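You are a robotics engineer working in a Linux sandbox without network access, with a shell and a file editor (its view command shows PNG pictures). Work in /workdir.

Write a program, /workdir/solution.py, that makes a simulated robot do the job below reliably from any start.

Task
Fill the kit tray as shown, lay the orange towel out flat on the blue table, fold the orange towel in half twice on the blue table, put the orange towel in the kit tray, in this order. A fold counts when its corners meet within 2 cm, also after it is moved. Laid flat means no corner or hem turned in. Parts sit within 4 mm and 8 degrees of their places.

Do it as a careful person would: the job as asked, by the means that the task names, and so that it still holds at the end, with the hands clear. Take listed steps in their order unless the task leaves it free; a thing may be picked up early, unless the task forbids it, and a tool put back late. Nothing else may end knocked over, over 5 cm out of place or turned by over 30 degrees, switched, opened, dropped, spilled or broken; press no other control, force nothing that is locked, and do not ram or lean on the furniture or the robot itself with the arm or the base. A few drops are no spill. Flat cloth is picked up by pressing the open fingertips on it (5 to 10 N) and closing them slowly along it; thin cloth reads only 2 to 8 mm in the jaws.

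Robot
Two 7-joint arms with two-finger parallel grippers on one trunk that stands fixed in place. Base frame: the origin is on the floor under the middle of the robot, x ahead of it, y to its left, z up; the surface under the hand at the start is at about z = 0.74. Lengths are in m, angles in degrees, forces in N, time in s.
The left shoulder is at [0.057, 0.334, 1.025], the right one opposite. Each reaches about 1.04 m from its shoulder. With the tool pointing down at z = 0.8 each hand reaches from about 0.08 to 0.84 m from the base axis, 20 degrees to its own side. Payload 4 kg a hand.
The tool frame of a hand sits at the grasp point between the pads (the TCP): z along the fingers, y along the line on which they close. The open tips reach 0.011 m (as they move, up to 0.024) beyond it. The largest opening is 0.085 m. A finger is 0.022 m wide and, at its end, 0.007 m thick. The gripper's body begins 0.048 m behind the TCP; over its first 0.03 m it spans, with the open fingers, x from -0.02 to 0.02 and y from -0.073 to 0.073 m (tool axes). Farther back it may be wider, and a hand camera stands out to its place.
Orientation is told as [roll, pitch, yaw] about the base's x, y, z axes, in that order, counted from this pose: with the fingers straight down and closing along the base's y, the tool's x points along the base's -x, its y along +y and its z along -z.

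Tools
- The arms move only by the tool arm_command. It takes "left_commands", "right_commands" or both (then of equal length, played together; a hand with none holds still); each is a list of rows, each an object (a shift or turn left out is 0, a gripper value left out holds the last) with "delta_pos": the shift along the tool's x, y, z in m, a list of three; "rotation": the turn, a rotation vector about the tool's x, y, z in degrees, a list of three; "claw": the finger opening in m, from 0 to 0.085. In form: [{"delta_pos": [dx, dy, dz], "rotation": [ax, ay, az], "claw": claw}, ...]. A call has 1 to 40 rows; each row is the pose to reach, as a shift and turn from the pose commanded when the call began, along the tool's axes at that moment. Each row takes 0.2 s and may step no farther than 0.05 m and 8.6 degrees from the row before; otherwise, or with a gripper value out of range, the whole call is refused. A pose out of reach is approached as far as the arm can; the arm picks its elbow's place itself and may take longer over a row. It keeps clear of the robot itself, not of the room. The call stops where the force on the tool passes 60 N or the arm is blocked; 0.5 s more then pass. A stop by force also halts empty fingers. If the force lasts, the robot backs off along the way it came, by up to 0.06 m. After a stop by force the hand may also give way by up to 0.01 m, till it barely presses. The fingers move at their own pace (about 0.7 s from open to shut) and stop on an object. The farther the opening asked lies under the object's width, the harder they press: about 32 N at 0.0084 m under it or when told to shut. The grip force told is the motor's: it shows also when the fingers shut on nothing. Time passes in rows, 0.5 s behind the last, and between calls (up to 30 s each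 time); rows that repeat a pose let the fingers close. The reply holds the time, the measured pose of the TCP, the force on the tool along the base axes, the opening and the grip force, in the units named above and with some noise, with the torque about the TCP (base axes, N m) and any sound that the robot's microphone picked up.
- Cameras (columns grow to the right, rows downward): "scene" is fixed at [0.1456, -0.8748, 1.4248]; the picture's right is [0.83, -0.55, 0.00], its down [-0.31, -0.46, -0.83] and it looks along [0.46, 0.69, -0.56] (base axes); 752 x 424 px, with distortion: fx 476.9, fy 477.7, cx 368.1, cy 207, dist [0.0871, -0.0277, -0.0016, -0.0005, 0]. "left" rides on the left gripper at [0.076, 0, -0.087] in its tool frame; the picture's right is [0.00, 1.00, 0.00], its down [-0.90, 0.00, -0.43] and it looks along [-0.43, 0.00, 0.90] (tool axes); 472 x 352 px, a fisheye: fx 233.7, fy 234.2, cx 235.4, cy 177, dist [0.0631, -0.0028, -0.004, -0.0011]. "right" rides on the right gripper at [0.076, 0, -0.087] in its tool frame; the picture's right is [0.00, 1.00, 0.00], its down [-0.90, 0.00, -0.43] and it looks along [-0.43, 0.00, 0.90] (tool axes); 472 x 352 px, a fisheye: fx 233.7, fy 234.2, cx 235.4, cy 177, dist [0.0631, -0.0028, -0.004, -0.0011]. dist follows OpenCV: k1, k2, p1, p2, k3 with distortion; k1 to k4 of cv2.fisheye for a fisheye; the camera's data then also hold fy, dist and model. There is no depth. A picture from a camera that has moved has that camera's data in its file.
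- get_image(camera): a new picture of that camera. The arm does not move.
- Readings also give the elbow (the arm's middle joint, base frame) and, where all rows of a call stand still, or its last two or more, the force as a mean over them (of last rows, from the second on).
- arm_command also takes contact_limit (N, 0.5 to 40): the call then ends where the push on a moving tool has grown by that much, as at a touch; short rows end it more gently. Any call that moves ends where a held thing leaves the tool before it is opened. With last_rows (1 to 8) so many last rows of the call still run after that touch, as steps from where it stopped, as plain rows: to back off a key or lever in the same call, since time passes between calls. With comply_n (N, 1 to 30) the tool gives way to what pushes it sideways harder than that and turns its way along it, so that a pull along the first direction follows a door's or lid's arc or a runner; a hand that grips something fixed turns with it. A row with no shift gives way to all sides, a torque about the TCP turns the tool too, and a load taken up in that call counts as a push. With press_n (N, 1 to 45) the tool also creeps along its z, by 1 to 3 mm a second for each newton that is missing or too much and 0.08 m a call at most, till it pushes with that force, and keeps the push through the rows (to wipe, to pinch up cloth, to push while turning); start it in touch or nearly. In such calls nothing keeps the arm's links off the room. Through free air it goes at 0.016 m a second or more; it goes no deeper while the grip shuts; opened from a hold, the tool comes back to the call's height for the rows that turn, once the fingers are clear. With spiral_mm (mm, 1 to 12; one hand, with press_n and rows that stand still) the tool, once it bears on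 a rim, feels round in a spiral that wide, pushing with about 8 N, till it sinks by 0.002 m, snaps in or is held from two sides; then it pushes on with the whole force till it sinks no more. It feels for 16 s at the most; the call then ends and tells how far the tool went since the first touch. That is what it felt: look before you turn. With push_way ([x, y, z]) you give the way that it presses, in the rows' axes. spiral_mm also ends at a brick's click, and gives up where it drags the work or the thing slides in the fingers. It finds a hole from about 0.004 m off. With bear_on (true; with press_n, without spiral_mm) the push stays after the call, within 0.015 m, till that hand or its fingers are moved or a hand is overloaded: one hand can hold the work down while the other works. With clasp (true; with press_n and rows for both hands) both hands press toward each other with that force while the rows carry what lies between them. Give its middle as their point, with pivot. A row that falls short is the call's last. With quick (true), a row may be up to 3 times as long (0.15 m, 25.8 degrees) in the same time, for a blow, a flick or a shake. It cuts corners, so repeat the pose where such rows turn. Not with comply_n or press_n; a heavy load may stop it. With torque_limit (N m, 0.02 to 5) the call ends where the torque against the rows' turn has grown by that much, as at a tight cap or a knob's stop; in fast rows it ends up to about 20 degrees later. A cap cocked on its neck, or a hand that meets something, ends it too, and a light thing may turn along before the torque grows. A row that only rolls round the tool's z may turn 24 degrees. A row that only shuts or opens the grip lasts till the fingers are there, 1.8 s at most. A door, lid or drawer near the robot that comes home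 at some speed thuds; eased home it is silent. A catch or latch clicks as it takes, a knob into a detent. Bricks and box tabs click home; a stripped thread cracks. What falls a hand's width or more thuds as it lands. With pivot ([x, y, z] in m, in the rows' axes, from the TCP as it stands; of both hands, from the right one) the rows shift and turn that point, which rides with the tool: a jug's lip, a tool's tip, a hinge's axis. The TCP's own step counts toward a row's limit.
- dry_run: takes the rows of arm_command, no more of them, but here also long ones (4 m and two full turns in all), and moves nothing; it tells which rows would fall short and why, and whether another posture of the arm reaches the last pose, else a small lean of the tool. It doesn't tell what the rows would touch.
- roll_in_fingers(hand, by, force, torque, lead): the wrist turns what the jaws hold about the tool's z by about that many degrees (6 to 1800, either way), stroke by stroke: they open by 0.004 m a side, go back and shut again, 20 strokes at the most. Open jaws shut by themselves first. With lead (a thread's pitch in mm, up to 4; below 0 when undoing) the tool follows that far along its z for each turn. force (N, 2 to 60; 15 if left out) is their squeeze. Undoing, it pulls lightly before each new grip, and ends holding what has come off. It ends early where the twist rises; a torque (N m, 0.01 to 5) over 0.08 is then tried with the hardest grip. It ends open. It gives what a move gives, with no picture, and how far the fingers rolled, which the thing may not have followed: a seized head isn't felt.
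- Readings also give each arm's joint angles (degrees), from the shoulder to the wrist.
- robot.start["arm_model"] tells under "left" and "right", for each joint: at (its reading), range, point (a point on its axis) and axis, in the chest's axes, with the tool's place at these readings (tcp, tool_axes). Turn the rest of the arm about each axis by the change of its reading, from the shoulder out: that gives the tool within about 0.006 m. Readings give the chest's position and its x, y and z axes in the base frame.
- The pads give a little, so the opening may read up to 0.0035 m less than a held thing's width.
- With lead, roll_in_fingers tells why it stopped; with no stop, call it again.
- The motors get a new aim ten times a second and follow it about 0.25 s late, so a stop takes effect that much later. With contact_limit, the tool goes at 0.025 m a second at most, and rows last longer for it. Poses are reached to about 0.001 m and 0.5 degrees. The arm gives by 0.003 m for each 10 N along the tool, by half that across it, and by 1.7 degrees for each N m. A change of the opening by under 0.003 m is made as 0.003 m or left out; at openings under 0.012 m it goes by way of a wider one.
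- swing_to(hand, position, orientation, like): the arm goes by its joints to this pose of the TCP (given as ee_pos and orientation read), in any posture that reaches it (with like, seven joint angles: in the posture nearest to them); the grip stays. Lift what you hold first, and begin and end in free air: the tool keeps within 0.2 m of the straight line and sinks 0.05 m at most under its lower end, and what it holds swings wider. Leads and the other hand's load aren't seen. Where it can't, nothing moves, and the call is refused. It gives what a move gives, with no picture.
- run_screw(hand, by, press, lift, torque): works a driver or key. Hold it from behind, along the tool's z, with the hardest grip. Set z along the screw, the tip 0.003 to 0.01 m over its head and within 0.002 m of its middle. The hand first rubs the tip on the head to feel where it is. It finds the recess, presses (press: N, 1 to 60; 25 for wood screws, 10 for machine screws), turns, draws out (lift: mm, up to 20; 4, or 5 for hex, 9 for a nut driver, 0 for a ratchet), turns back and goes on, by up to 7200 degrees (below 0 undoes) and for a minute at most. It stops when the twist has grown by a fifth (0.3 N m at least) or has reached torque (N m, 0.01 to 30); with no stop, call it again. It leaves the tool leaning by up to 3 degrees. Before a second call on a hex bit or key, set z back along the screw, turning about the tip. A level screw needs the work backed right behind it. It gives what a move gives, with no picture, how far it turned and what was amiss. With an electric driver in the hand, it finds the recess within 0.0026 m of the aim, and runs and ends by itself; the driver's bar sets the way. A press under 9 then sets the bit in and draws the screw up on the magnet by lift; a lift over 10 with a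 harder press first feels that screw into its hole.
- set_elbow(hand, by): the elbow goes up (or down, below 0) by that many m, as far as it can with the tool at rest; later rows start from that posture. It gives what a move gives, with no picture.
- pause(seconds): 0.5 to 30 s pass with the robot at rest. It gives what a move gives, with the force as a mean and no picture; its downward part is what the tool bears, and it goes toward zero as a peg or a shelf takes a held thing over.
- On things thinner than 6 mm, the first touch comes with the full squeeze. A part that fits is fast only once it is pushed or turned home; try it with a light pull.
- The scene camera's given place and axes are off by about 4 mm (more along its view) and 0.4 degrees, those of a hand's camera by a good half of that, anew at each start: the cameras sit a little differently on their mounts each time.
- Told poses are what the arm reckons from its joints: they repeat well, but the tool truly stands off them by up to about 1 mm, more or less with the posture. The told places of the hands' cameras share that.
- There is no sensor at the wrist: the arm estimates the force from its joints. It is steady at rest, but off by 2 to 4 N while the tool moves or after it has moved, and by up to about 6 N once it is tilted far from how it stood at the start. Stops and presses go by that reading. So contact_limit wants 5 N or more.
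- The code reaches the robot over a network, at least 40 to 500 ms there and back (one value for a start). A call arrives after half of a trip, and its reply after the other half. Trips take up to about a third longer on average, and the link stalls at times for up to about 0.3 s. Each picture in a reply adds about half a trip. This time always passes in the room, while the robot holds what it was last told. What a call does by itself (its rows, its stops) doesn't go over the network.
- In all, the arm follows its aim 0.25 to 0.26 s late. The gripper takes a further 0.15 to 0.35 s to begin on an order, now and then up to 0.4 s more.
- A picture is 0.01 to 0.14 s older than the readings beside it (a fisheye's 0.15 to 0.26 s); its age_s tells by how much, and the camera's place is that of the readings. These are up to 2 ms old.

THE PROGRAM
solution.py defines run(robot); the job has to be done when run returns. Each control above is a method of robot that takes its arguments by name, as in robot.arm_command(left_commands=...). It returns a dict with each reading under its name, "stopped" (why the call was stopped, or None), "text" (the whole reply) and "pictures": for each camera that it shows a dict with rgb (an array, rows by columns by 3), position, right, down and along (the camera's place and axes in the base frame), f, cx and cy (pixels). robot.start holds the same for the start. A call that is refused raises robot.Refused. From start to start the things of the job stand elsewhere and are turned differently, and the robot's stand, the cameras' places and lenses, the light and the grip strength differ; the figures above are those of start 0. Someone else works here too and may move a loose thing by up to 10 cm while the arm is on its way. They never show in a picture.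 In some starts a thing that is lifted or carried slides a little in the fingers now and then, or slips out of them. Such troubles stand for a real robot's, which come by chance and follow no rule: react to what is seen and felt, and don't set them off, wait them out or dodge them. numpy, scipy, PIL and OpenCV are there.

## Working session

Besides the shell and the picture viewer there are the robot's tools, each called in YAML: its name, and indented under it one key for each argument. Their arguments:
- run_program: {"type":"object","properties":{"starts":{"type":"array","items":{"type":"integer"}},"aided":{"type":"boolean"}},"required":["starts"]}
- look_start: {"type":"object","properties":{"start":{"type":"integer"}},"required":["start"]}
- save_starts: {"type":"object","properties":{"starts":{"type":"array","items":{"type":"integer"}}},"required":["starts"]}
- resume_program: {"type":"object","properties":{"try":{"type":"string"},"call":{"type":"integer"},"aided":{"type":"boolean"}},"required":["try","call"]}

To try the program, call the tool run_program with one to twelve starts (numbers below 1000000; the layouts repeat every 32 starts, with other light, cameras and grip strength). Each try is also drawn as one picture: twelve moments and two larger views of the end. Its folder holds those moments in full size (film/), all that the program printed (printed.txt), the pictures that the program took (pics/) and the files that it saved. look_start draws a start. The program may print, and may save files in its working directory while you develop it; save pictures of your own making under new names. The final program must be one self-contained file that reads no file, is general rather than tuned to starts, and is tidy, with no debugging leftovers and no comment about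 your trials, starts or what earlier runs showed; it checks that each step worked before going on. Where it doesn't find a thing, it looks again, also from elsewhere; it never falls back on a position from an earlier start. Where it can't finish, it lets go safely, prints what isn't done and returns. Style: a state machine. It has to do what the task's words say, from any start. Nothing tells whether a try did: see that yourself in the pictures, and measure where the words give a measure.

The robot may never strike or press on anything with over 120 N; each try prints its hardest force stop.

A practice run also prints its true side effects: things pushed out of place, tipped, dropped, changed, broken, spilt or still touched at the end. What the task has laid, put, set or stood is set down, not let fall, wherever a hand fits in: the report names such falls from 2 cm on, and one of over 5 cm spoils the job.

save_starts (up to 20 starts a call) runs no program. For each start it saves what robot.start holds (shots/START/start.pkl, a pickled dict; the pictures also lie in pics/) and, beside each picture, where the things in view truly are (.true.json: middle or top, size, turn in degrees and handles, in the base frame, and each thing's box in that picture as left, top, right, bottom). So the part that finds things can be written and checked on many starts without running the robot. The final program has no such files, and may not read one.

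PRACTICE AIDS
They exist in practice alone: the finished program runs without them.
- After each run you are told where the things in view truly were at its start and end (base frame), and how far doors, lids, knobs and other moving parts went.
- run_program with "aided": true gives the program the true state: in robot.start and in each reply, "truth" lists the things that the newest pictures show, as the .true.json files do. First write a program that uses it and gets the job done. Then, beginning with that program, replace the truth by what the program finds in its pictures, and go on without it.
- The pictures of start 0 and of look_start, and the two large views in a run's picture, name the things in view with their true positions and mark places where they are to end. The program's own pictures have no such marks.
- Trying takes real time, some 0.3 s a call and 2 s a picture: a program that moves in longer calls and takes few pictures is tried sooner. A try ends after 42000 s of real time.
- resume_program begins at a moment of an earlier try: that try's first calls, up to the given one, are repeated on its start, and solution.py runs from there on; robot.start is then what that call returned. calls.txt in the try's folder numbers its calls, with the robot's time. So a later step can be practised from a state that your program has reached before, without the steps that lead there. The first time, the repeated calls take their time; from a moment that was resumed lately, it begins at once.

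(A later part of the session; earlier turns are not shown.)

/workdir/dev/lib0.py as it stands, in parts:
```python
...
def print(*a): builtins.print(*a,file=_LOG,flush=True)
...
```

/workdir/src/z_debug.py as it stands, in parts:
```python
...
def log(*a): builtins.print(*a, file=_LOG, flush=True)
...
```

run_program:
  starts: [149,150,151,152,153,154,155,156,157,158,770,802]
  aided: true

```text
start 149: the program ran to its end; ended at 2185 s after 838 calls; force stops 0; side effects: none; picture: runs/072_start149/film.png
truly, at the start (base frame, m): gloss bottle middle [0.413, 0.459, 0.798], turned -123.0 degrees; rain repellent bottle middle [0.799, 0.456, 0.783], turned -136.0 degrees; scent vial middle [0.615, 0.501, 0.773], turned -89.0 degrees; wax pot middle [0.441, 0.196, 0.764], turned -108.0 degrees; applicator block middle [0.554, 0.516, 0.766], turned 6.0 degrees; orange towel middle [0.649, 0.238, 0.759], its own corners [[0.712, 0.305, 0.745], [0.726, 0.159, 0.743], [0.618, 0.103, 0.757], [0.581, 0.401, 0.743]], 36% lying open; blue table top [0.744, 0.04, 0.74], turned -90.0 degrees; kit tray top [0.545, -0.295, 0.744], turned -90.0 degrees
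truly, at the end (base frame, m): gloss bottle middle [0.703, -0.198, 0.806], turned 134.0 degrees; rain repellent bottle middle [0.704, -0.244, 0.791], turned -142.0 degrees; scent vial middle [0.704, -0.285, 0.781], turned -79.0 degrees; wax pot middle [0.704, -0.337, 0.772], turned 132.0 degrees; applicator block middle [0.705, -0.394, 0.774], turned 90.0 degrees; orange towel middle [0.565, 0.152, 0.743], its own corners [[0.728, 0.331, 0.743], [0.388, 0.316, 0.748], [0.399, -0.021, 0.747], [0.741, -0.015, 0.743]], 99% lying open; blue table top [0.744, 0.04, 0.74], turned -90.0 degrees; kit tray top [0.547, -0.294, 0.744], turned -90.0 degrees; wheel nut middle [0.49, -0.9, 0.755], turned -90.0 degrees; wheel nut middle [0.585, -0.89, 0.755], turned -90.0 degrees; folded t-shirt middle [0.615, 1.028, 0.769], turned -89.0 degrees; folded t-shirt middle [0.611, 1.018, 0.749], turned -91.0 degrees
Setback in insert_part: the gloss bottle does not go into its pocket
Setback in pick_part: the applicator block has moved
Setback in pick_towel_up: an elbow has swung behind its shoulder
Setback in inspect_towel: it found no way there; nothing moved
Setback in pick_towel_up: an elbow has swung behind its shoulder
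Setback in pick_towel_up: an elbow has swung behind its shoulder
Setback in fold_once: an elbow has swung behind its shoulder
Setback in inspect_towel: it found no way there; nothing moved
Setback in pick_towel_up: an elbow has swung behind its shoulder
Setback in fold_once: an elbow has swung behind its shoulder
Setback in inspect_towel: it found no way there; nothing moved
Setback in pick_towel_up: an elbow has swung behind its shoulder
Setback in fold_once: an elbow has swung behind its shoulder
Setback in fold_once: an elbow has swung behind its shoulder
Setback in pick_towel_up: an elbow has swung behind its shoulder
Setback in fold_once: an elbow has swung behind its shoulder
Setback in inspect_towel: it found no way there; nothing moved

start 150: the program ran to its end; ended at 1742 s after 732 calls; force stops 1, the hardest at 60 N; side effects: none; picture: runs/072_start150/film.png
truly, at the start (base frame, m): gloss bottle middle [0.564, 0.503, 0.798], turned 42.0 degrees; rain repellent bottle middle [0.431, 0.039, 0.783], turned -162.0 degrees; scent vial middle [0.722, 0.331, 0.773], turned 173.0 degrees; wax pot middle [0.441, 0.295, 0.764], turned 84.0 degrees; applicator block middle [0.435, 0.13, 0.766], turned 73.0 degrees; orange towel middle [0.661, 0.164, 0.759], its own corners [[0.724, 0.226, 0.743], [0.72, 0.072, 0.743], [0.623, 0.039, 0.743], [0.618, 0.335, 0.743]], 36% lying open; blue table top [0.744, -0.06, 0.74], turned -90.0 degrees; kit tray top [0.545, -0.395, 0.744], turned -90.0 degrees; kit tray middle [0.58, -0.395, 0.756], turned -90.0 degrees
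truly, at the end (base frame, m): gloss bottle middle [0.704, -0.298, 0.806], turned -18.0 degrees; rain repellent bottle middle [0.703, -0.347, 0.791], turned 62.0 degrees; scent vial middle [0.703, -0.387, 0.781], turned -170.0 degrees; wax pot middle [0.702, -0.439, 0.772], turned -36.0 degrees; applicator block middle [0.703, -0.496, 0.774], turned -90.0 degrees; orange towel middle [0.544, -0.383, 0.756], its own corners [[0.62, -0.462, 0.767], [0.617, -0.453, 0.747], [0.62, -0.469, 0.747], [0.625, -0.466, 0.752]], 26% lying open; blue table top [0.744, -0.06, 0.74], turned -90.0 degrees; kit tray top [0.546, -0.395, 0.744], turned -90.0 degrees; wheel nut middle [0.49, -1.0, 0.755], turned -90.0 degrees; folded t-shirt middle [0.615, 0.928, 0.769], turned -89.0 degrees; folded t-shirt middle [0.611, 0.918, 0.749], turned -91.0 degrees; wheel nut middle [0.585, -0.99, 0.755], turned -90.0 degrees
Setback in carry_part: a move ended early (stopped in row 25 (right hand): the force on the tool passed its limit at 60 N (the readings are from after the stop); the commanded pose is now the measured one)
Setback in spread_towel: a move ended early (stopped in row 14 (left hand): the held thing left the tool; the commanded pose is now the measured one)
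Setback in pick_towel_up: the fingers missed a layer of the towel
Setback in pick_towel_up: the fingers missed a layer of the towel
Setback in pick_towel_up: a move ended early (stopped in row 3 (left hand): the held thing left the tool; the commanded pose is now the measured one)
Done: the tray is filled, and the towel lies folded in it.

start 151: the program ran to its end; ended at 1622 s after 668 calls; force stops 0; side effects: none; picture: runs/072_start151/film.png
truly, at the start (base frame, m): gloss bottle middle [0.514, 0.444, 0.798], turned 134.0 degrees; rain repellent bottle middle [0.441, 0.14, 0.783], turned 80.0 degrees; scent vial middle [0.749, 0.282, 0.773], turned 19.0 degrees; wax pot middle [0.445, 0.034, 0.764], turned -64.0 degrees; applicator block middle [0.513, 0.298, 0.766], turned 84.0 degrees; orange towel middle [0.616, 0.044, 0.76], its own corners [[0.663, 0.132, 0.743], [0.714, -0.007, 0.745], [0.637, -0.095, 0.76], [0.492, 0.169, 0.743]], 36% lying open; blue table top [0.744, -0.11, 0.74], turned -90.0 degrees; kit tray top [0.545, -0.445, 0.744], turned -90.0 degrees; kit tray middle [0.58, -0.445, 0.756], turned -90.0 degrees
truly, at the end (base frame, m): gloss bottle middle [0.704, -0.347, 0.806], turned 77.0 degrees; rain repellent bottle middle [0.703, -0.397, 0.791], turned -56.0 degrees; scent vial middle [0.704, -0.437, 0.781], turned -146.0 degrees; wax pot middle [0.703, -0.489, 0.772], turned -169.0 degrees; applicator block middle [0.702, -0.545, 0.774], turned -90.0 degrees; orange towel middle [0.553, -0.435, 0.756], its own corners [[0.63, -0.511, 0.747], [0.625, -0.52, 0.747], [0.621, -0.523, 0.753], [0.626, -0.515, 0.77]], 27% lying open; blue table top [0.744, -0.11, 0.74], turned -90.0 degrees; kit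 tray top [0.546, -0.445, 0.744], turned -90.0 degrees; folded t-shirt middle [0.615, 0.878, 0.769], turned -89.0 degrees; folded t-shirt middle [0.611, 0.868, 0.749], turned -91.0 degrees; wheel nut middle [0.49, -1.05, 0.755], turned -90.0 degrees; wheel nut middle [0.585, -1.04, 0.755], turned -90.0 degrees
Setback in insert_part: the applicator block does not go into its pocket
Done: the tray is filled, and the towel lies folded in it.

start 152: the program ran to its end; ended at 1926 s after 789 calls; force stops 0; side effects: none; picture: runs/072_start152/film.png
truly, at the start (base frame, m): gloss bottle middle [0.407, 0.291, 0.798], turned 96.0 degrees; rain repellent bottle middle [0.626, 0.417, 0.783], turned 86.0 degrees; scent vial middle [0.423, 0.41, 0.773], turned -96.0 degrees; wax pot middle [0.444, 0.22, 0.764], turned -79.0 degrees; applicator block middle [0.731, 0.197, 0.766], turned 101.0 degrees; orange towel middle [0.668, 0.114, 0.759], its own corners [[0.709, 0.177, 0.743], [0.752, 0.041, 0.743], [0.653, -0.019, 0.743], [0.564, 0.273, 0.743]], 39% lying open; blue table top [0.744, -0.11, 0.74], turned -90.0 degrees; kit tray top [0.545, -0.445, 0.744], turned -90.0 degrees
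truly, at the end (base frame, m): gloss bottle middle [0.702, -0.347, 0.806], turned 36.0 degrees; rain repellent bottle middle [0.702, -0.394, 0.791], turned 95.0 degrees; scent vial middle [0.702, -0.436, 0.781], turned -66.0 degrees; wax pot middle [0.702, -0.487, 0.772], turned 162.0 degrees; applicator block middle [0.703, -0.543, 0.774], turned -90.0 degrees; orange towel middle [0.554, -0.449, 0.757], its own corners [[0.623, -0.527, 0.76], [0.619, -0.545, 0.747], [0.625, -0.537, 0.747], [0.628, -0.505, 0.773]], 26% lying open; blue table top [0.744, -0.11, 0.74], turned -90.0 degrees; kit tray top [0.545, -0.444, 0.744], turned -90.0 degrees; folded t-shirt middle [0.615, 0.878, 0.769], turned -89.0 degrees; folded t-shirt middle [0.611, 0.868, 0.749], turned -91.0 degrees; wheel nut middle [0.49, -1.05, 0.755], turned -90.0 degrees; wheel nut middle [0.585, -1.04, 0.755], turned -90.0 degrees
Setback in carry_part: a move ended early (stopped in row 32 (right hand): the held thing left the tool; the commanded pose is now the measured one)
Setback in spread_towel: the towel has slipped out
Setback in shake_out: the fingers missed a layer of the towel
Setback in pick_towel_up: the fingers missed a layer of the towel
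Setback in spread_towel: a move ended early (stopped in row 32 (left hand): the held thing left the tool; the commanded pose is now the measured one)
Done: the tray is filled, and the towel lies folded in it.

start 153: the program ran to its end; ended at 2215 s after 772 calls; force stops 0; side effects: none; picture: runs/072_start153/film.png
truly, at the start (base frame, m): gloss bottle middle [0.427, 0.054, 0.798], turned 81.0 degrees; rain repellent bottle middle [0.698, 0.248, 0.783], turned 53.0 degrees; scent vial middle [0.5, 0.331, 0.773], turned 112.0 degrees; wax pot middle [0.461, 0.197, 0.764], turned -92.0 degrees; applicator block middle [0.625, 0.281, 0.766], turned 77.0 degrees; orange towel middle [0.609, 0.004, 0.76], its own corners [[0.646, 0.087, 0.745], [0.71, -0.039, 0.747], [0.64, -0.121, 0.743], [0.486, 0.13, 0.743]], 35% lying open; blue table top [0.744, -0.16, 0.74], turned -90.0 degrees; kit tray top [0.545, -0.495, 0.744], turned -90.0 degrees; kit tray middle [0.58, -0.495, 0.756], turned -90.0 degrees
truly, at the end (base frame, m): gloss bottle middle [0.702, -0.398, 0.806], turned 35.0 degrees; rain repellent bottle middle [0.701, -0.446, 0.791], turned 83.0 degrees; scent vial middle [0.703, -0.486, 0.781], turned 145.0 degrees; wax pot middle [0.702, -0.538, 0.772], turned 149.0 degrees; applicator block middle [0.702, -0.594, 0.774], turned -90.0 degrees; orange towel middle [0.546, -0.478, 0.756], its own corners [[0.621, -0.563, 0.76], [0.612, -0.572, 0.747], [0.621, -0.564, 0.749], [0.613, -0.547, 0.747]], 27% lying open; blue table top [0.744, -0.16, 0.74], turned -90.0 degrees; kit tray top [0.545, -0.495, 0.744], turned -90.0 degrees; folded t-shirt middle [0.615, 0.828, 0.769], turned -89.0 degrees; folded t-shirt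 middle [0.611, 0.818, 0.749], turned -91.0 degrees; wheel nut middle [0.49, -1.1, 0.755], turned -90.0 degrees
Setback in pick_towel_up: the fingers missed a layer of the towel
Setback in pick_towel_up: the fingers missed a layer of the towel
Done: the tray is filled, and the towel lies folded in it.

start 154: the program ran to its end; ended at 1798 s after 709 calls; force stops 0; side effects: none; picture: runs/072_start154/film.png
truly, at the start (base frame, m): gloss bottle middle [0.648, 0.336, 0.798], turned 19.0 degrees; rain repellent bottle middle [0.733, 0.221, 0.783], turned -126.0 degrees; scent vial middle [0.492, 0.215, 0.773], turned -178.0 degrees; wax pot middle [0.548, 0.293, 0.764], turned 170.0 degrees; applicator block middle [0.718, 0.338, 0.766], turned 46.0 degrees; orange towel middle [0.739, 0.081, 0.759], its own corners [[0.779, 0.163, 0.743], [0.833, 0.027, 0.749], [0.762, -0.043, 0.743], [0.625, 0.218, 0.743]], 35% lying open; blue table top [0.844, -0.11, 0.74], turned -90.0 degrees; kit tray top [0.645, -0.445, 0.744], turned -90.0 degrees; kit tray middle [0.68, -0.445, 0.756], turned -90.0 degrees
truly, at the end (base frame, m): gloss bottle middle [0.802, -0.349, 0.806], turned -25.0 degrees; rain repellent bottle middle [0.803, -0.397, 0.791], turned -115.0 degrees; scent vial middle [0.803, -0.437, 0.781], turned -178.0 degrees; wax pot middle [0.803, -0.489, 0.772], turned 64.0 degrees; applicator block middle [0.803, -0.545, 0.774], turned -90.0 degrees; orange towel middle [0.647, -0.433, 0.756], its own corners [[0.717, -0.522, 0.747], [0.714, -0.524, 0.753], [0.715, -0.514, 0.765], [0.721, -0.512, 0.747]], 26% lying open; blue table top [0.844, -0.11, 0.74], turned -90.0 degrees; kit tray top [0.645, -0.445, 0.744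], turned -90.0 degrees; folded t-shirt middle [0.715, 0.878, 0.769], turned -89.0 degrees; folded t-shirt middle [0.711, 0.868, 0.749], turned -91.0 degrees
Setback in fold_again: the fingers missed a layer of the towel
Done: the tray is filled, and the towel lies folded in it.

start 155: the program ran to its end; ended at 2070 s after 848 calls; force stops 1, the hardest at 66 N; side effects: none; picture: runs/072_start155/film.png
truly, at the start (base frame, m): gloss bottle middle [0.526, 0.003, 0.798], turned -28.0 degrees; rain repellent bottle middle [0.54, 0.327, 0.783], turned -66.0 degrees; scent vial middle [0.693, 0.419, 0.773], turned 64.0 degrees; wax pot middle [0.636, 0.338, 0.764], turned -132.0 degrees; applicator block middle [0.468, 0.2, 0.766], turned -153.0 degrees; orange towel middle [0.683, 0.106, 0.76], its own corners [[0.719, 0.189, 0.743], [0.781, 0.057, 0.747], [0.699, -0.025, 0.743], [0.564, 0.206, 0.743]], 34% lying open; blue table top [0.794, -0.06, 0.74], turned -90.0 degrees; kit tray top [0.595, -0.395, 0.744], turned -90.0 degrees
truly, at the end (base frame, m): gloss bottle middle [0.753, -0.309, 0.806], turned -56.0 degrees; rain repellent bottle middle [0.754, -0.356, 0.791], turned -48.0 degrees; scent vial middle [0.755, -0.397, 0.781], turned 59.0 degrees; wax pot middle [0.756, -0.45, 0.772], turned 86.0 degrees; applicator block middle [0.758, -0.505, 0.774], turned 92.0 degrees; orange towel middle [0.557, 0.067, 0.741], its own corners [[0.732, -0.025, 0.743], [0.611, 0.249, 0.743], [0.426, 0.15, 0.669], [0.461, -0.156, 0.743]], 91% lying open; blue table top [0.794, -0.06, 0.74], turned -90.0 degrees; kit tray top [0.599, -0.411, 0.744], turned -88.0 degrees; kit tray middle [0.634, -0.41, 0.756], turned -88.0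 degrees
Setback in pick_part: the wax pot has moved
Setback in pick_towel_up: the fingers missed a layer of the towel
Setback in shake_out: the fingers missed a layer of the towel
Setback in pick_towel_up: the fingers missed a layer of the towel
Setback in pick_towel_up: the fingers missed a layer of the towel
Setback in pick_towel_up: the fingers missed a layer of the towel
Setback in pick_towel_up: the fingers missed a layer of the towel
Setback in spread_towel: a move ended early (stopped in row 14 (left hand): the held thing left the tool; the commanded pose is now the measured one)
Setback in pick_towel_up: the fingers missed a layer of the towel
Setback in pick_towel_up: the fingers missed a layer of the towel

start 156: the program ran to its end; ended at 2384 s after 829 calls; force stops 0; side effects: none; picture: runs/072_start156/film.png
truly, at the start (base frame, m): gloss bottle middle [0.461, 0.426, 0.798], turned 125.0 degrees; rain repellent bottle middle [0.447, 0.243, 0.783], turned -98.0 degrees; scent vial middle [0.53, 0.344, 0.773], turned 124.0 degrees; wax pot middle [0.439, 0.157, 0.764], turned -13.0 degrees; applicator block middle [0.824, 0.368, 0.766], turned 116.0 degrees; orange towel middle [0.633, 0.089, 0.76], its own corners [[0.681, 0.133, 0.743], [0.698, -0.002, 0.748], [0.614, -0.042, 0.757], [0.573, 0.249, 0.743]], 34% lying open; blue table top [0.744, -0.11, 0.74], turned -90.0 degrees; kit tray top [0.545, -0.445, 0.744], turned -90.0 degrees
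truly, at the end (base frame, m): gloss bottle middle [0.702, -0.345, 0.806], turned 65.0 degrees; rain repellent bottle middle [0.701, -0.393, 0.791], turned -68.0 degrees; scent vial middle [0.702, -0.436, 0.781], turned 155.0 degrees; wax pot middle [0.702, -0.486, 0.772], turned -117.0 degrees; applicator block middle [0.703, -0.542, 0.774], turned -90.0 degrees; orange towel middle [0.555, -0.455, 0.756], its own corners [[0.637, -0.532, 0.747], [0.641, -0.523, 0.747], [0.636, -0.514, 0.765], [0.635, -0.533, 0.754]], 26% lying open; blue table top [0.744, -0.11, 0.74], turned -90.0 degrees; kit tray top [0.545, -0.444, 0.744], turned -90.0 degrees; folded t-shirt middle [0.615, 0.878, 0.769], turned -89.0 degrees; folded t-shirt middle [0.611, 0.868, 0.749], turned -91.0 degrees; wheel nut middle [0.49, -1.05, 0.755], turned -90.0 degrees; wheel nut middle [0.585, -1.04, 0.755], turned -90.0 degrees
Done: the tray is filled, and the towel lies folded in it.

start 157: the program ran to its end; ended at 2226 s after 853 calls; force stops 0; side effects: none; picture: runs/072_start157/film.png
truly, at the start (base frame, m): gloss bottle middle [0.516, 0.237, 0.798], turned -63.0 degrees; rain repellent bottle middle [0.785, 0.267, 0.783], turned 2.0 degrees; scent vial middle [0.703, 0.244, 0.773], turned -43.0 degrees; wax pot middle [0.489, 0.338, 0.764], turned -160.0 degrees; applicator block middle [0.426, 0.124, 0.766], turned 84.0 degrees; orange towel middle [0.612, 0.015, 0.759], its own corners [[0.654, 0.09, 0.743], [0.7, -0.051, 0.747], [0.602, -0.12, 0.743], [0.517, 0.12, 0.743]], 35% lying open; blue table top [0.744, -0.16, 0.74], turned -90.0 degrees; kit tray top [0.545, -0.495, 0.744], turned -90.0 degrees; kit tray middle [0.58, -0.495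, 0.756], turned -90.0 degrees
truly, at the end (base frame, m): gloss bottle middle [0.703, -0.401, 0.806], turned -108.0 degrees; rain repellent bottle middle [0.703, -0.449, 0.791], turned -166.0 degrees; scent vial middle [0.702, -0.49, 0.781], turned 162.0 degrees; wax pot middle [0.702, -0.541, 0.772], turned -175.0 degrees; applicator block middle [0.702, -0.597, 0.774], turned -90.0 degrees; orange towel middle [0.547, -0.479, 0.756], its own corners [[0.612, -0.568, 0.764], [0.611, -0.576, 0.752], [0.608, -0.571, 0.747], [0.607, -0.557, 0.747]], 26% lying open; blue table top [0.744, -0.16, 0.74], turned -90.0 degrees; kit tray top [0.545, -0.496, 0.744], turned -90.0 degrees; folded t-shirt middle [0.615, 0.828, 0.769], turned -89.0 degrees; folded t-shirt middle [0.611, 0.818, 0.749], turned -91.0 degrees; wheel nut middle [0.49, -1.1, 0.755], turned -90.0 degrees
Setback in spread_towel: a move ended early (out of reach)
Setback in spread_towel: a move ended early (out of reach)
Setback in spread_towel: a move ended early (out of reach)
Done: the tray is filled, and the towel lies folded in it.

start 158: the program ran to its end; ended at 1920 s after 712 calls; force stops 0; side effects: none; picture: runs/072_start158/film.png
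truly, at the start (base frame, m): gloss bottle middle [0.481, 0.415, 0.798], turned -141.0 degrees; rain repellent bottle middle [0.749, 0.392, 0.783], turned 88.0 degrees; scent vial middle [0.486, 0.116, 0.773], turned -105.0 degrees; wax pot middle [0.693, 0.278, 0.764], turned 45.0 degrees; applicator block middle [0.472, 0.219, 0.766], turned -138.0 degrees; orange towel middle [0.66, 0.089, 0.76], its own corners [[0.702, 0.175, 0.743], [0.758, 0.038, 0.744], [0.669, -0.053, 0.756], [0.548, 0.218, 0.743]], 35% lying open; blue table top [0.794, -0.06, 0.74], turned -90.0 degrees; kit tray top [0.595, -0.395, 0.744], turned -90.0 degrees; kit tray middle [0.63, -0.395, 0.756], turned -90.0 degrees
truly, at the end (base frame, m): gloss bottle middle [0.752, -0.298, 0.806], turned 158.0 degrees; rain repellent bottle middle [0.753, -0.347, 0.791], turned 96.0 degrees; scent vial middle [0.752, -0.387, 0.781], turned -74.0 degrees; wax pot middle [0.753, -0.439, 0.772], turned -83.0 degrees; applicator block middle [0.754, -0.496, 0.774], turned 90.0 degrees; orange towel middle [0.596, -0.389, 0.756], its own corners [[0.68, -0.459, 0.747], [0.671, -0.459, 0.765], [0.676, -0.466, 0.755], [0.676, -0.467, 0.749]], 26% lying open; blue table top [0.794, -0.06, 0.74], turned -90.0 degrees; kit tray top [0.596, -0.397, 0.744], turned -90.0 degrees; wheel nut middle [0.54, -1.0, 0.755], turned -90.0 degrees; folded t-shirt middle [0.665, 0.928, 0.769], turned -89.0 degrees; folded t-shirt middle [0.661, 0.918, 0.749], turned -91.0 degrees; wheel nut middle [0.635, -0.99, 0.755], turned -90.0 degrees
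Setback in spread_towel: a move ended early (out of reach)
Setback in pick_towel_up: the fingers missed a layer of the towel
Done: the tray is filled, and the towel lies folded in it.

start 770: the program ran to its end; ended at 1154 s after 440 calls; force stops 0; side effects: none; picture: runs/072_start770/film.png
truly, at the start (base frame, m): gloss bottle middle [0.215, 0.9, 0.798], turned 161.0 degrees; rain repellent bottle middle [0.469, 0.489, 0.783], turned -78.0 degrees; scent vial middle [0.322, 0.701, 0.773], turned 36.0 degrees; wax pot middle [0.195, 0.57, 0.764], turned -96.0 degrees; applicator block middle [0.245, 0.761, 0.766], turned 176.0 degrees; orange towel middle [0.495, 0.636, 0.76], its own corners [[0.462, 0.721, 0.743], [0.599, 0.671, 0.746], [0.599, 0.555, 0.743], [0.325, 0.64, 0.743]], 34% lying open; blue table top [0.674, 0.59, 0.74], turned -45.0 degrees; kit tray top [0.771, 0.212, 0.744], turned -45.0 degrees
truly, at the end (base frame, m): gloss bottle middle [0.811, 0.394, 0.806], turned 86.0 degrees; rain repellent bottle middle [0.845, 0.361, 0.791], turned -137.0 degrees; scent vial middle [0.874, 0.332, 0.781], turned -40.0 degrees; wax pot middle [0.911, 0.296, 0.772], turned -96.0 degrees; applicator block middle [0.95, 0.256, 0.774], turned 135.0 degrees; orange towel middle [0.507, 0.558, 0.746], its own corners [[0.591, 0.475, 0.743], [0.325, 0.633, 0.743], [0.491, 0.784, 0.743], [0.736, 0.547, 0.743]], 76% lying open; blue table top [0.674, 0.59, 0.74], turned -45.0 degrees; kit tray top [0.77, 0.215, 0.744], turned -45.0 degrees; kit carton middle [0.756, 0.842, 0.8], turned -28.0 degrees
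Setback in pick_towel_up: the fingers missed a layer of the towel
Setback in shake_out: the fingers missed a layer of the towel
Setback in spread_towel: a move ended early (stopped in row 19 (left hand): the held thing left the tool; the commanded pose is now the measured one)
Setback in trail_towel: a move ended early (out of reach)

start 802: the program ran to its end; ended at 784 s after 327 calls; force stops 0; side effects: none; picture: runs/072_start802/film.png
truly, at the start (base frame, m): gloss bottle middle [0.215, 0.9, 0.798], turned 161.0 degrees; rain repellent bottle middle [0.469, 0.489, 0.783], turned -78.0 degrees; scent vial middle [0.322, 0.701, 0.773], turned 36.0 degrees; wax pot middle [0.195, 0.57, 0.764], turned -96.0 degrees; applicator block middle [0.245, 0.761, 0.766], turned 176.0 degrees; orange towel middle [0.495, 0.636, 0.76], its own corners [[0.462, 0.721, 0.743], [0.599, 0.671, 0.746], [0.599, 0.555, 0.743], [0.325, 0.64, 0.743]], 34% lying open; blue table top [0.674, 0.59, 0.74], turned -45.0 degrees; kit tray top [0.771, 0.212, 0.744], turned -45.0 degrees
truly, at the end (base frame, m): gloss bottle middle [0.818, 0.392, 0.806], turned 87.0 degrees; rain repellent bottle middle [0.853, 0.359, 0.791], turned -122.0 degrees; scent vial middle [0.882, 0.329, 0.781], turned -38.0 degrees; wax pot middle [0.917, 0.293, 0.772], turned -95.0 degrees; applicator block middle [0.958, 0.253, 0.774], turned 136.0 degrees; orange towel middle [0.765, 0.219, 0.756], its own corners [[0.872, 0.22, 0.763], [0.868, 0.225, 0.747], [0.879, 0.215, 0.749], [0.874, 0.223, 0.756]], 26% lying open; blue table top [0.674, 0.59, 0.74], turned -45.0 degrees; kit tray top [0.777, 0.212, 0.744], turned -44.0 degrees
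Done: the tray is filled, and the towel lies folded in it.
```

```bash
cd /workdir; cat > dev/cyc.py <<'E'
# cyc.py pattern -> per-cycle fold statistics by variant
import sys,glob,re,numpy as np
rows=[]
for d in sorted(g for a in sys.argv[1:] for g in glob.glob('runs/'+a)):
    looks=0; t={}; cyc=-1
    for l in open(d+'/log.txt'):
        if l.startswith('SETBACK V'): v=int(l[9]); looks=0; cyc+=1
        if l.startswith('TOWEL1'): looks+=1
        if (m:=re.match(r'TOWEL([245])',l)):
            t[m[1]]=[tuple(int(float(x)) for x in p.split()) for p in re.findall(r'\((.*?)\)',l)]
            if m[1]!='2': t['m'+m[1]]=int(re.search(r'MAX (\d+)',l)[1])
            if m[1]=='5': rows.append((v,d[14:],cyc,looks,dict(t)))
f=lambda ps:' '.join('%3d%4d,'%p for p in ps)
for v,s,c,looks,t in sorted(rows,key=lambda r:r[:3]):
    print('V%d %s.%d L%d'%(v,s,c,looks),f(t['2']),'|',f(t['4']),t['m4'],'|',f(t['5']),t['m5'])
E
python3 dev/cyc.py "072_*" | tr -s ' '
```

```text
V0 150.2 L4 3 -18, -10 -6, | 4 0, -6 -24, 4 -17, 26 | 2 5, -9 -17, -7 0, 25
V0 151.1 L3 7 -18, -6 -4, | 4 -1, 2 -14, 7 -9, 14 | 0 2, -4 -6, -3 7, 12
V0 152.0 L2 3 -17, -2 -3, | 2 -10, 2 -9, 4 -7, 10 | 1 -6, 2 -5, 0 10, 16
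V0 153.3 L5 -1 -8, 0 2, | -3 -16, 6 -9, 6 -11, 16 | -8 -10, 0 -1, -9 15, 25
V0 154.2 L3 4 -8, -2 2, | -5 -15, 4 -6, 4 -8, 16 | -13 -6, -4 8, -5 4, 17
V0 155.1 L5 2 -16, -4 -8, | 1 -18, 4 -19, 8 -11, 19 | -2 -18, 3 -14, 8 -2, 18
V0 156.0 L2 2 -14, -1 -3, | 2 -13, -1 -12, 0 -10, 13 | 3 -10, 1 -8, 1 3, 13
V0 157.3 L9 3 -14, -4 -6, | -2 -14, -4 -12, 1 -7, 14 | 0 -8, -3 -4, -7 10, 19
V0 158.2 L4 2 -10, -7 -7, | 1 -14, -4 -15, 4 -8, 15 | -1 -11, -7 -10, 0 -2, 12
V1 149.0 L6 0 -16, 0 0, | 0 -13, -2 -12, -2 -12, 13 | -1 -13, -3 -11, -2 -3, 13
V1 150.3 L7 5 -17, -3 -4, | 4 -3, -1 -15, 2 -10, 15 | 5 -4, 0 -7, -3 9, 16
V1 151.2 L4 16 -18, -2 -8, | 16 0, 20 -10, 22 -2, 22 | 17 3, 20 0, 17 21, 27
V1 152.1 L3 -1 -20, -9 -4, | 12 -12, 7 -25, 16 -20, 26 | 7 -5, 4 -14, 8 2, 16
V1 153.0 L2 1 -14, -2 -1, | 0 -13, 0 -12, 3 -10, 13 | 0 -13, -1 -11, 1 -3, 13
V1 154.3 L4 2 -11, -2 0, | 1 -17, 1 -18, 4 -18, 19 | 0 -10, 3 -8, 6 3, 14
V1 155.2 L12 3 -10, -4 6, | -1 -7, -3 -10, -4 -9, 11 | 1 -4, -2 -8, -9 3, 13
V1 156.1 L5 12 -7, 8 -2, | 13 -19, 11 -16, 3 -14, 23 | 12 -16, 7 -9, 0 -1, 19
V1 157.0 L2 2 -14, -2 -3, | 2 -12, 3 -14, 5 -12, 15 | 2 -12, 3 -8, 4 -1, 12
V1 158.3 L3 5 -8, -1 -5, | 9 -11, 8 -16, 9 -11, 18 | 5 -7, 5 -8, 9 0, 9
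V2 149.1 L5 5 -16, -1 0, | 6 -5, 4 -18, 4 -18, 18 | 3 -8, 0 -16, 3 -6, 16
V2 150.0 L2 3 -22, -2 1, | 4 5, -3 -15, -1 -16, 21 | 5 6, -5 -10, -5 -1, 18
V2 151.3 L3 0 -15, -4 0, | -2 -13, 0 -10, 4 -9, 13 | -4 -8, 0 -5, 4 4, 15
V2 152.2 L4 3 -25, -8 2, | 3 5, -3 -17, 4 -20, 25 | 2 5, -7 -16, 1 -6, 22
V2 153.1 L7 5 -12, 0 2, | 7 -10, 7 -12, 7 -13, 15 | -1 -9, 2 -8, 4 0, 10
V2 154.0 L3 0 -9, -5 -3, | 0 -14, -3 -22, 1 -18, 22 | 0 -11, -1 -9, 0 -2, 11
V2 156.2 L12 1 -12, 0 7, | -2 -10, -2 -14, -5 -18, 18 | -2 -23, 0 -16, -19 -6, 24
V2 157.1 L4 -4 -22, 4 3, | 0 -2, 0 -12, -4 -16, 16 | 2 0, -2 -4, -6 -1, 8
V2 158.0 L2 1 -17, -1 1, | -2 -9, 0 -14, 0 -15, 15 | 2 -13, 1 -12, -1 -8, 13
V2 802.0 L3 -2 -24, -11 0, | -1 -1, 0 -10, 6 -7, 10 | 4 1, 2 -8, 0 6, 15
V3 149.2 L6 3 -9, -1 -4, | 0 -17, -4 -16, -3 -13, 17 | 2 -11, -3 -17, 2 -10, 17
V3 150.1 L3 2 -15, -5 -7, | -2 -5, -7 -23, -2 -16, 24 | 1 2, -5 -8, -21 -19, 31
V3 151.0 L2 9 -21, -2 -9, | 11 -7, 14 -8, 16 1, 16 | 14 -9, 15 -9, 19 4, 20
V3 152.3 L7 -4 -19, -6 -4, | -6 -8, -6 -22, 0 -18, 23 | -2 -22, -4 -41, 1 -32, 41
V3 153.2 L5 6 -17, -5 -1, | 4 -6, -3 -15, 1 -12, 15 | 0 2, -9 -21, -11 -7, 25
V3 154.1 L4 -9 -17, -8 3, | -7 -7, -3 -16, 3 -16, 16 | -8 -2, -6 -12, -6 -12, 14
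V3 155.0 L2 -4 -13, -3 0, | -1 -14, 0 -13, 3 -13, 14 | -1 -20, -4 -21, 0 -15, 22
V3 156.3 L3 0 -7, -4 -4, | -2 -17, -4 -14, 0 -10, 17 | -2 -19, 0 -18, 5 -9, 19
V3 157.2 L5 5 -12, -4 -4, | 1 -15, -5 -13, 0 -8, 15 | 0 -14, -1 -16, 3 -3, 16
V3 158.1 L5 3 -14, -1 -4, | -1 -11, -3 -17, -2 -13, 17 | 0 -23, -1 -27, 3 -20, 27
```

```bash
cd /workdir; grep -m1 -B9 -A4 "SETBACK an elbow" runs/072_start149/log.txt | cut -c1-135; echo; grep -B3 "SETBACK an elbow" runs/072_start149/log.txt | grep -E " [lr] \[" | cut -c1-135 | sed -n 7,10p;  grep -m1 -B2 "REFUSED" runs/072_start149/log.txt | cut -c1-135; for s in 150 155; do echo == $s; grep -m1 -B7 -A2 "passed its limit" runs/072_start$s/log.txt | cut -c1-175; done
```

```text
   #304 pic right
TABLE 0.3759999999999999 -9.325785281786633e-17 -1.4210854715202004e-14 0.14613119683015646
TOWEL1 area 0.34 size 219 255 open 0.36 top 74 sides [146 122 300 162]
TRAY share 0.56 [ 1.7 -0.1] 0.1
FLAT? [221 174 165 195] [294 233] [2.1 3.2 1.3 4.2]
STATE pick_towel_up
HEM [(3.3, True), (9.2, False), (9.5, False)]
   #305 652.8 l [0.5814, 0.387, 0.7876] [2.9, -0.1, -170.3] F [-0.9, -1.6, 3.1] w 0.0483 0.1 q [-2, 46, 10, 89, -14, 46, 9]  
   #305 652.8 r [0.6197, 0.1154, 0.7898] [-3.0, 6.1, -173.4] F [1.0, 0.5, -0.3] w 0.048 0.0 q [-124, -80, -99, 43, -78, 85, -7]  
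SETBACK an elbow has swung behind its shoulder
STATE recover
   #306 655.0 l [0.5818, 0.3875, 0.9112] [2.9, 0.1, -170.3] F [-1.6, -1.4, 1.1] w 0.0483 0.0 q [-1, 36, 12, 82, -11, 63, 6]  
   #307 657.0 r [0.6196, 0.1146, 0.91] [-2.9, 6.1, -173.6] F [1.2, -0.8, 1.2] w 0.048 0.0 q [-128, -71, -97, 32, -75, 96, -13]  
   #308 663.0 l [0.4138, 0.7235, 1.0175] [0.8, 12.5, -131.9] F [-1.0, -3.3, -2.2] w 0.0852 0.1 q [-31, 24, 26, 85, -14, 62, 12]  ['righ

   #372 874.1 l [0.4134, 0.3083, 0.7867] [-2.6, 0.1, 48.9] F [-2.5, -0.5, 2.8] w 0.0483 0.0 q [-10, 33, -16, 125, 19, 23, 110]  
   #372 874.1 r [0.4166, -0.0186, 0.7884] [2.9, -0.1, -44.9] F [0.4, -1.6, 0.3] w 0.0483 0.0 q [-104, -57, -116, 102, -62, 60, 147]  
   #484 1170.7 l [0.6671, 0.3252, 0.7894] [3.0, 0.1, 148.2] F [-0.7, -1.1, 0.7] w 0.0483 0.2 q [2, 56, 7, 66, -10, 61, 39]  
   #484 1170.7 r [0.7233, 0.001, 0.7911] [-3.1, 11.7, -128.3] F [0.9, -1.2, -0.9] w 0.0483 0.0 q [-143, -78, -107, 36, -81, 84, 50]  
   #313 pic right
   #314 683.7 r [0.4496, 0.1696, 1.0811] [0.1, 22.3, 179.9] F [0.6, 0.3, -0.6] w 0.0852 0.1 q [82, 42, 53, 52, -18, 81, -43]  
   REFUSED swing_to it found no way there; nothing moved
== 150
   #123 pic right
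PART scent again q0.78 [-1.2 -0.3  0. ] lean 0/0 
   #124 268.2 r [0.4989, 0.0015, 0.8379] [0.1, 0.0, -150.0] F [0.2, -0.5, 0.2] w 0.044 0.1 q [34, 44, -6, 81, 5, 55, -11]  
   #125 270.5 r [0.4989, 0.0019, 0.7955] [0.1, 0.0, -150.0] F [-0.3, -0.9, -0.6] w 0.044 0.1 q [34, 48, -6, 83, 5, 50, -11] {'contact_limit': 12} 
   #126 272.3 r [0.4989, 0.0018, 0.7955] [0.1, 0.0, -150.0] F [-0.2, -1.1, -0.5] w 0.0216 20.1 q [34, 48, -6, 83, 5, 50, -11]  
STATE carry_part
CARRY 28 [0.011 0.011 0.011 0.011 0.011 0.051 0.051 0.023 0.049 0.049]
   #127 277.8 r [0.6109, -0.3256, 0.8171] [0.2, -0.3, 116.5] F [-0.6, -1.2, -1.5] w 0.022 0.0 q [10, 46, 17, 82, -15, 54, -52]  ['stops so far: 1, the hardest at 60 N', 'stopp
SETBACK a move ended early (stopped in row 25 (right hand): the force on the tool passed its limit at 60 N (the readings are from after the stop); the commanded pose is now th
STATE recover
== 155
   #331 712.8 r [0.6091, -0.3909, 0.782] [0.1, 0.2, 172.0] F [0.0, -1.7, 5.5] w 0.0084 4.9 q [-14, 50, -14, 82, 14, 49, -12] {'press_n': 5} 
GRIP [0.0084]
   #332 714.5 r [0.6089, -0.3902, 0.86] [0.0, 0.0, 172.1] F [0.3, -0.2, 0.2] w 0.0043 31.9 q [-15, 44, -15, 79, 12, 59, -11]  
STATE trail_towel
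   #333 715.6 r [0.609, -0.3902, 0.9103] [0.0, 0.0, 172.1] F [-0.1, 0.8, -0.2] w 0.0043 32.4 q [-15, 40, -16, 75, 11, 66, -10]  
   #334 724.2 r [0.6141, 0.1657, 0.9112] [0.0, 23.9, 180.0] F [0.3, 0.8, 0.4] w 0.0041 32.1 q [46, 56, -9, 46, 28, 64, -59]  
   #335 726.4 r [0.6153, 0.3163, 0.7742] [-22.8, 18.5, 176.2] F [0.0, 0.9, 2.5] w 0.0041 32.2 q [44, 75, -19, 34, 24, 44, -58]  
   #336 727.6 r [0.6147, 0.3183, 0.7755] [-23.0, 18.5, 176.1] F [0.8, 1.2, 2.8] w 0.0161 0.1 q [45, 75, -19, 34, 24, 44, -58]  ['stops so far: 1, the hardest at 66 N', 'stoppe
   #337 729.9 r [0.614, 0.3568, 0.8139] [-26.9, 22.5, 178.1] F [1.5, 1.0, -0.8] w 0.0132 0.2 q [47, 74, -20, 31, 24, 42, -56]  ['stops so far: 1, the hardest at 66 N']
STATE inspect_towel
```

```bash
cd /workdir && grep -E "#(29[4-9]|30[0-4]|30[89]|31[0-3]) " runs/072_start149/log.txt | grep -v pic | sed 's/ F \[[^]]*\]//' | cut -c1-150; echo; sed -n '/#127 /,/#140 /p' runs/072_start150/log.txt | sed 's/ F \[[^]]*\]//' | cut -c1-130; grep -E "^(PLAN|TRAY|PART (gloss|rain))" runs/072_start150/log.txt | sed -n 1,26p | cut -c1-110 | tail -12; ls runs/072_start150/pics | sed -n 1,200p | grep png | tr '\n' ' ' | cut -c1-600
```

```text
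   #294 624.0 r [0.5858, -0.4947, 0.9064] [0.3, 34.7, -140.1] w 0.0852 0.1 q [-71, 54, -65, 95, 25, 40, 49]  
   #295 624.8 r [0.5859, -0.4943, 0.9066] [0.4, 34.6, -140.2] w 0.0852 0.1 q [-71, 54, -65, 95, 25, 40, 49]  
   #297 630.9 r [0.5308, 0.1003, 1.0914] [0.1, 12.2, -126.5] w 0.0852 0.1 q [26, 44, -47, 43, 32, 89, -3]  
   #298 633.0 r [0.5324, 0.1012, 1.0891] [0.1, 12.2, -126.5] w 0.0852 0.0 q [23, 48, -59, 43, 42, 92, -6]  
   #299 633.8 r [0.5326, 0.1011, 1.0891] [0.1, 12.2, -126.5] w 0.0852 0.2 q [23, 48, -59, 43, 42, 92, -6]  
   #301 637.2 r [0.4483, 0.1499, 1.0814] [0.1, 22.1, 178.2] w 0.0852 0.0 q [43, 40, -41, 54, 47, 88, -77]  
   #302 646.3 r [0.4488, 0.15, 1.0812] [-0.1, 21.8, 178.5] w 0.0852 0.1 q [-94, -60, -77, 54, -62, 97, -22]  
   #303 647.2 r [0.4488, 0.1499, 1.0812] [-0.2, 21.8, 178.4] w 0.0852 0.1 q [-94, -60, -77, 54, -62, 97, -22]  
   #308 663.0 l [0.4138, 0.7235, 1.0175] [0.8, 12.5, -131.9] w 0.0852 0.1 q [-31, 24, 26, 85, -14, 62, 12]  ['right hand out of reach, approached as f
   #308 663.0 r [0.4838, -0.6498, 1.0164] [-0.5, 13.7, 137.4] w 0.0852 0.1 q [-175, -51, -86, 84, -60, 87, 41]  ['right hand out of reach, approached 
   #309 664.6 l [0.3662, 0.7767, 1.0404] [-0.1, 14.9, -125.2] w 0.0852 0.1 q [-48, 22, 12, 82, -6, 61, 6]  
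   #310 674.1 r [0.3668, -0.7759, 1.0401] [-0.2, 14.9, 125.1] w 0.0852 0.0 q [-17, 31, 65, 84, -35, 70, 29]  
   #311 680.0 r [0.5348, 0.122, 1.0859] [0.0, 11.7, -125.5] w 0.0852 0.0 q [52, 44, 32, 38, -26, 91, 21]  
   #312 680.8 r [0.5349, 0.1218, 1.0856] [0.0, 11.7, -125.6] w 0.0852 0.0 q [52, 44, 32, 39, -26, 91, 21]  

   #127 277.8 r [0.6109, -0.3256, 0.8171] [0.2, -0.3, 116.5] w 0.022 0.0 q [10, 46, 17, 82, -15, 54, -52]  ['stops so far: 1, the 
SETBACK a move ended early (stopped in row 25 (right hand): the force on the tool passed its limit at 60 N (the readings are from 
STATE recover
   #128 281.5 r [0.599, -0.1994, 0.8199] [0.5, -0.1, -166.1] w 0.0216 19.3 q [13, 46, -2, 80, 2, 54, -1]  ['stops so far: 1, the h
   #129 282.8 r [0.5999, -0.199, 0.8128] [0.5, -0.1, -166.1] w 0.0216 19.3 q [13, 47, -2, 81, 2, 53, -1] {'contact_limit': 7} ['st
   #130 284.4 r [0.5999, -0.199, 0.8128] [0.5, -0.1, -166.1] w 0.0255 0.0 q [13, 47, -2, 81, 2, 53, -1]  ['stops so far: 1, the ha
   #131 285.1 l [0.3635, 0.7755, 1.0403] [0.0, 15.1, -124.8] w 0.0847 0.0 q [-32, 24, 37, 84, -18, 63, 15]  ['stops so far: 1, the
   #132 286.7 r [0.5994, -0.1999, 0.9103] [0.5, 0.0, -166.1] w 0.0255 0.0 q [13, 40, -2, 75, 2, 66, -1]  ['stops so far: 1, the ha
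   #133 292.2 r [0.3681, -0.7769, 1.0397] [0.0, 14.9, 125.2] w 0.0851 0.1 q [-42, 22, 20, 82, -10, 62, 9]  ['stops so far: 1, the 
STATE survey
   #134 295.8 l [0.5616, 0.4156, 1.0793] [0.2, 12.2, -171.0] w 0.0847 0.1 q [3, 18, 18, 80, -8, 70, 7]  ['stops so far: 1, the har
   #134 295.8 r [0.566, -0.3891, 1.0783] [-0.2, 12.1, 173.5] w 0.0851 0.1 q [-6, 18, 1, 80, -1, 70, 1]  ['stops so far: 1, the har
   #135 296.6 l [0.5614, 0.4159, 1.079] [0.2, 12.1, -171.0] w 0.0847 0.2 q [3, 18, 18, 80, -8, 70, 7]  ['stops so far: 1, the hard
   #135 296.6 r [0.5658, -0.3893, 1.0783] [-0.2, 12.1, 173.5] w 0.0851 0.0 q [-6, 18, 1, 80, -1, 70, 1]  ['stops so far: 1, the ha
   #136 pic left
   #137 pic right
   #138 299.6 l [0.5616, 0.1521, 1.0786] [-0.2, 11.9, -177.6] w 0.0847 0.0 q [31, 22, 13, 74, 0, 73, -21]  ['stops so far: 1, the 
   #139 300.3 l [0.5616, 0.1524, 1.0787] [-0.2, 11.9, -177.6] w 0.0847 0.1 q [31, 22, 13, 74, 0, 73, -21]  ['stops so far: 1, the 
   #140 pic left
PART rain  again q0.72 [-0.5 -0.4  0. ] lean 0/0 
TRAY share 0.50 [ 0.2 -0.2] -0.1
PART rain  held [0.2 1.6 0.1] lean 0/0 
PART rain  close SEATED [0.7 0.4 0. ] lean 0/0 
TRAY share 0.86 [0.6 0.1] -0.0
PLAN left <0.725 0.331 0.795 h0 t0 r0> <0.500 -0.000 0.795 h-37 t0 r0> 1.6025178649482008 False
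PLAN right <0.499 0.002 0.795 h30 t0 r0> <0.704 -0.386 0.803 h-90 t0 r0> 0.6067497291984603 True
TRAY share 0.85 [ 0.6 -0.4] -0.0
PLAN right <0.597 -0.200 0.795 h15 t0 r0> <0.704 -0.387 0.803 h90 t0 r0> 0.7407229632551974 True
TRAY share 0.38 [ 0.6 -0.4] -0.0
TRAY share 0.81 [0.6 0. ] 0.1
PLAN right <0.444 0.294 0.788 h60 t10 r0> <0.703 -0.437 0.796 h-60 t10 r0> 0.3770304388249742 True
000_left.png 000_right.png 000_scene.png 008_left.png 009_right.png 014_right.png 018_right.png 022_right.png 026_left.png 027_right.png 030_left.png 035_left.png 039_left.png 043_left.png 053_left.png 064_right.png 067_right.png 072_left.png 073_right.png 077_left.png 082_left.png 086_left.png 091_right.png 098_right.png 106_right.png 109_right.png 114_left.png 115_right.png 118_left.png 123_left.png 126_left.png 130_left.png 144_right.png 147_right.png 150_right.png 165_left.png 166_right.png 170_left.png 174_right.png 178_right.png 181_right.png 187_right.png 195_right.png 199_right.png 203
```

```bash
cd /workdir && sed -n '/^def carry_path/,$p' src/d_plan.py; cat dev/pic.py
```

```text
def carry_path(grasp, start, end, terrain, clearance=0.011):
    """Poses that take the part from above one pose to above the other, close over what is below it."""
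    hand, kind = grasp.hand, grasp.part.kind
    route = lowest_route(start.p, end.p, hand, max(start.tilt, end.tilt), kind.length / 2 + 0.02, terrain)
    travelled = np.r_[0, np.cumsum(np.linalg.norm(np.diff(route, axis=0), axis=1) + 1e-6)]
    turns = wrist_turn(hand, start), wrist_turn(hand, end)
    count = int(max(travelled[-1] / 0.018, np.hypot(turns[1] - turns[0], end.tilt - start.tilt) / 5)) + 2
    poses, heights = [], []
    for share in np.linspace(0, 1, count):
        p = np.array([np.interp(share * travelled[-1], travelled, column) for column in route.T])
        bearing, turn = azimuth(p - SHOULDER[hand]), np.interp(share, (0, 1), turns)
        tilt = np.interp(share, (0, 1), (start.tilt, end.tilt))
        eased = [Pose(at_height(p, start.p[2] + 0.05), bearing + less, tilt) for less in np.linspace(turn, 0, 21)]
        pose = next((pose for pose in eased if in_reach(hand, pose)), None) or within_reach(hand, eased[0])
        load = np.vstack([pose.p + hand_points(grasp.span) @ pose.axes.T, grasp.carried_to(pose).points])
        poses.append(pose)
        rise = terrain.overlap(load, 0.008)
        hurdle = load[:, 2].min() + rise - TABLE_Z
        heights.append(pose.p[2] + rise + clearance + min(2 * hurdle, 0.0075 if grasp.part.lean < 15 else 0.024))
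    heights = ndimage.maximum_filter1d(heights, 3)
    return [replace(pose, p=at_height(pose.p, z)) for pose, z in zip(poses, heights)]

import sys,glob,re,os
def pic(run,n):
    d=glob.glob(f'runs/{run}')[0]
    ns=[int(m) for m in re.findall(r'#(\d+) pic',open(d+'/log.txt').read())]
    fs=sorted(glob.glob(d+'/pics/*.png'),key=lambda f:int(os.path.basename(f).split('_')[0]))[-len(ns):]
    return fs[ns.index(int(n))]
if __name__=='__main__':
    for n in sys.argv[2:]: print(pic(sys.argv[1],n))
```

```bash
cd /workdir && grep -n "like =" old/src_0*/a_motion.py | cut -c1-140; grep "#336 " runs/072_start155/log.txt | cut -c130-420; for s in 157 158; do grep -B6 "SETBACK a move ended early (out" runs/072_start$s/log.txt | grep -E "#|GAP" | sed 's/ F \[[^]]*\]//' | cut -c1-215 | tail -5; done
```

```text
old/src_034/a_motion.py:205:        like = [-azimuth(pose.p - SHOULDER[hand]), 15, 0, 95, 0, 50, 0]
old/src_036/a_motion.py:208:        like = [-azimuth(pose.p - SHOULDER[hand]), 15, 0, 95, 0, 50, 0]
old/src_042/a_motion.py:208:        like = [-azimuth(pose.p - SHOULDER[hand]), 15, 0, 95, 0, 50, 0]
old/src_050/a_motion.py:219:        like = [-azimuth(pose.p - SHOULDER[hand]), 15, 0, 95, 0, 50, 0]
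old/src_054/a_motion.py:219:        like = [-azimuth(pose.p - SHOULDER[hand]), 15, 0, 95, 0, 50, 0]
old/src_056/a_motion.py:219:        like = [-azimuth(pose.p - SHOULDER[hand]), 15, 0, 95, 0, 50, 0]
old/src_057/a_motion.py:228:        like = [-azimuth(pose.p - SHOULDER[hand]), 15, 0, 95, 0, 50, 0]
old/src_061/a_motion.py:232:        like = [-azimuth(pose.p - SHOULDER[hand]), 15, 0, 95, 0, 50, 0]
stops so far: 1, the hardest at 66 N', 'stopped in row 3 (right hand): the force on the tool passed its limit at 66 N (the readings are from after the stop); the commanded pose is now the measured one']
   #701 1805.8 r [0.75, -0.1671, 0.8075] [1.7, 2.1, -135.7] w 0.0076 0.0 q [11, 68, -8, 35, 8, 75, 28]  
   #741 1916.9 l [0.6752, 0.1258, 0.8476] [0.1, 0.1, 116.3] w 0.0076 22.9 q [15, 57, -8, 52, 7, 72, 42]  
   #741 1916.9 r [0.6758, -0.0927, 0.8401] [-3.1, 0.0, -139.8] w 0.0028 23.0 q [16, 60, -10, 46, 6, 75, 17]  
   #742 1921.7 l [0.7751, 0.104, 1.1257] [26.5, 12.7, -134.2] w 0.0097 27.1 q [20, 44, 10, 34, -10, 74, -57]  
   #742 1921.7 r [0.7733, -0.1094, 1.1291] [-27.1, 12.9, 133.4] w 0.0043 26.9 q [18, 43, 6, 36, -7, 72, -58]  
   #355 907.9 l [0.7004, 0.1413, 0.8425] [2.8, 0.0, 129.0] w 0.0056 6.0 q [11, 62, -13, 41, 10, 79, 31]  
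   #355 907.9 r [0.637, -0.0226, 0.8467] [0.0, 0.0, -145.4] w 0.0079 35.8 q [15, 63, -40, 49, 36, 77, -10]  
   #356 912.8 l [0.8277, 0.142, 1.1258] [31.1, 16.4, -132.7] w 0.0079 16.7 q [13, 47, 2, 30, -5, 68, -54]  
   #356 912.8 r [0.8234, -0.0537, 1.1241] [-34.7, 14.4, 132.9] w 0.0079 35.8 q [12, 52, -31, 27, 27, 67, -69]  
```

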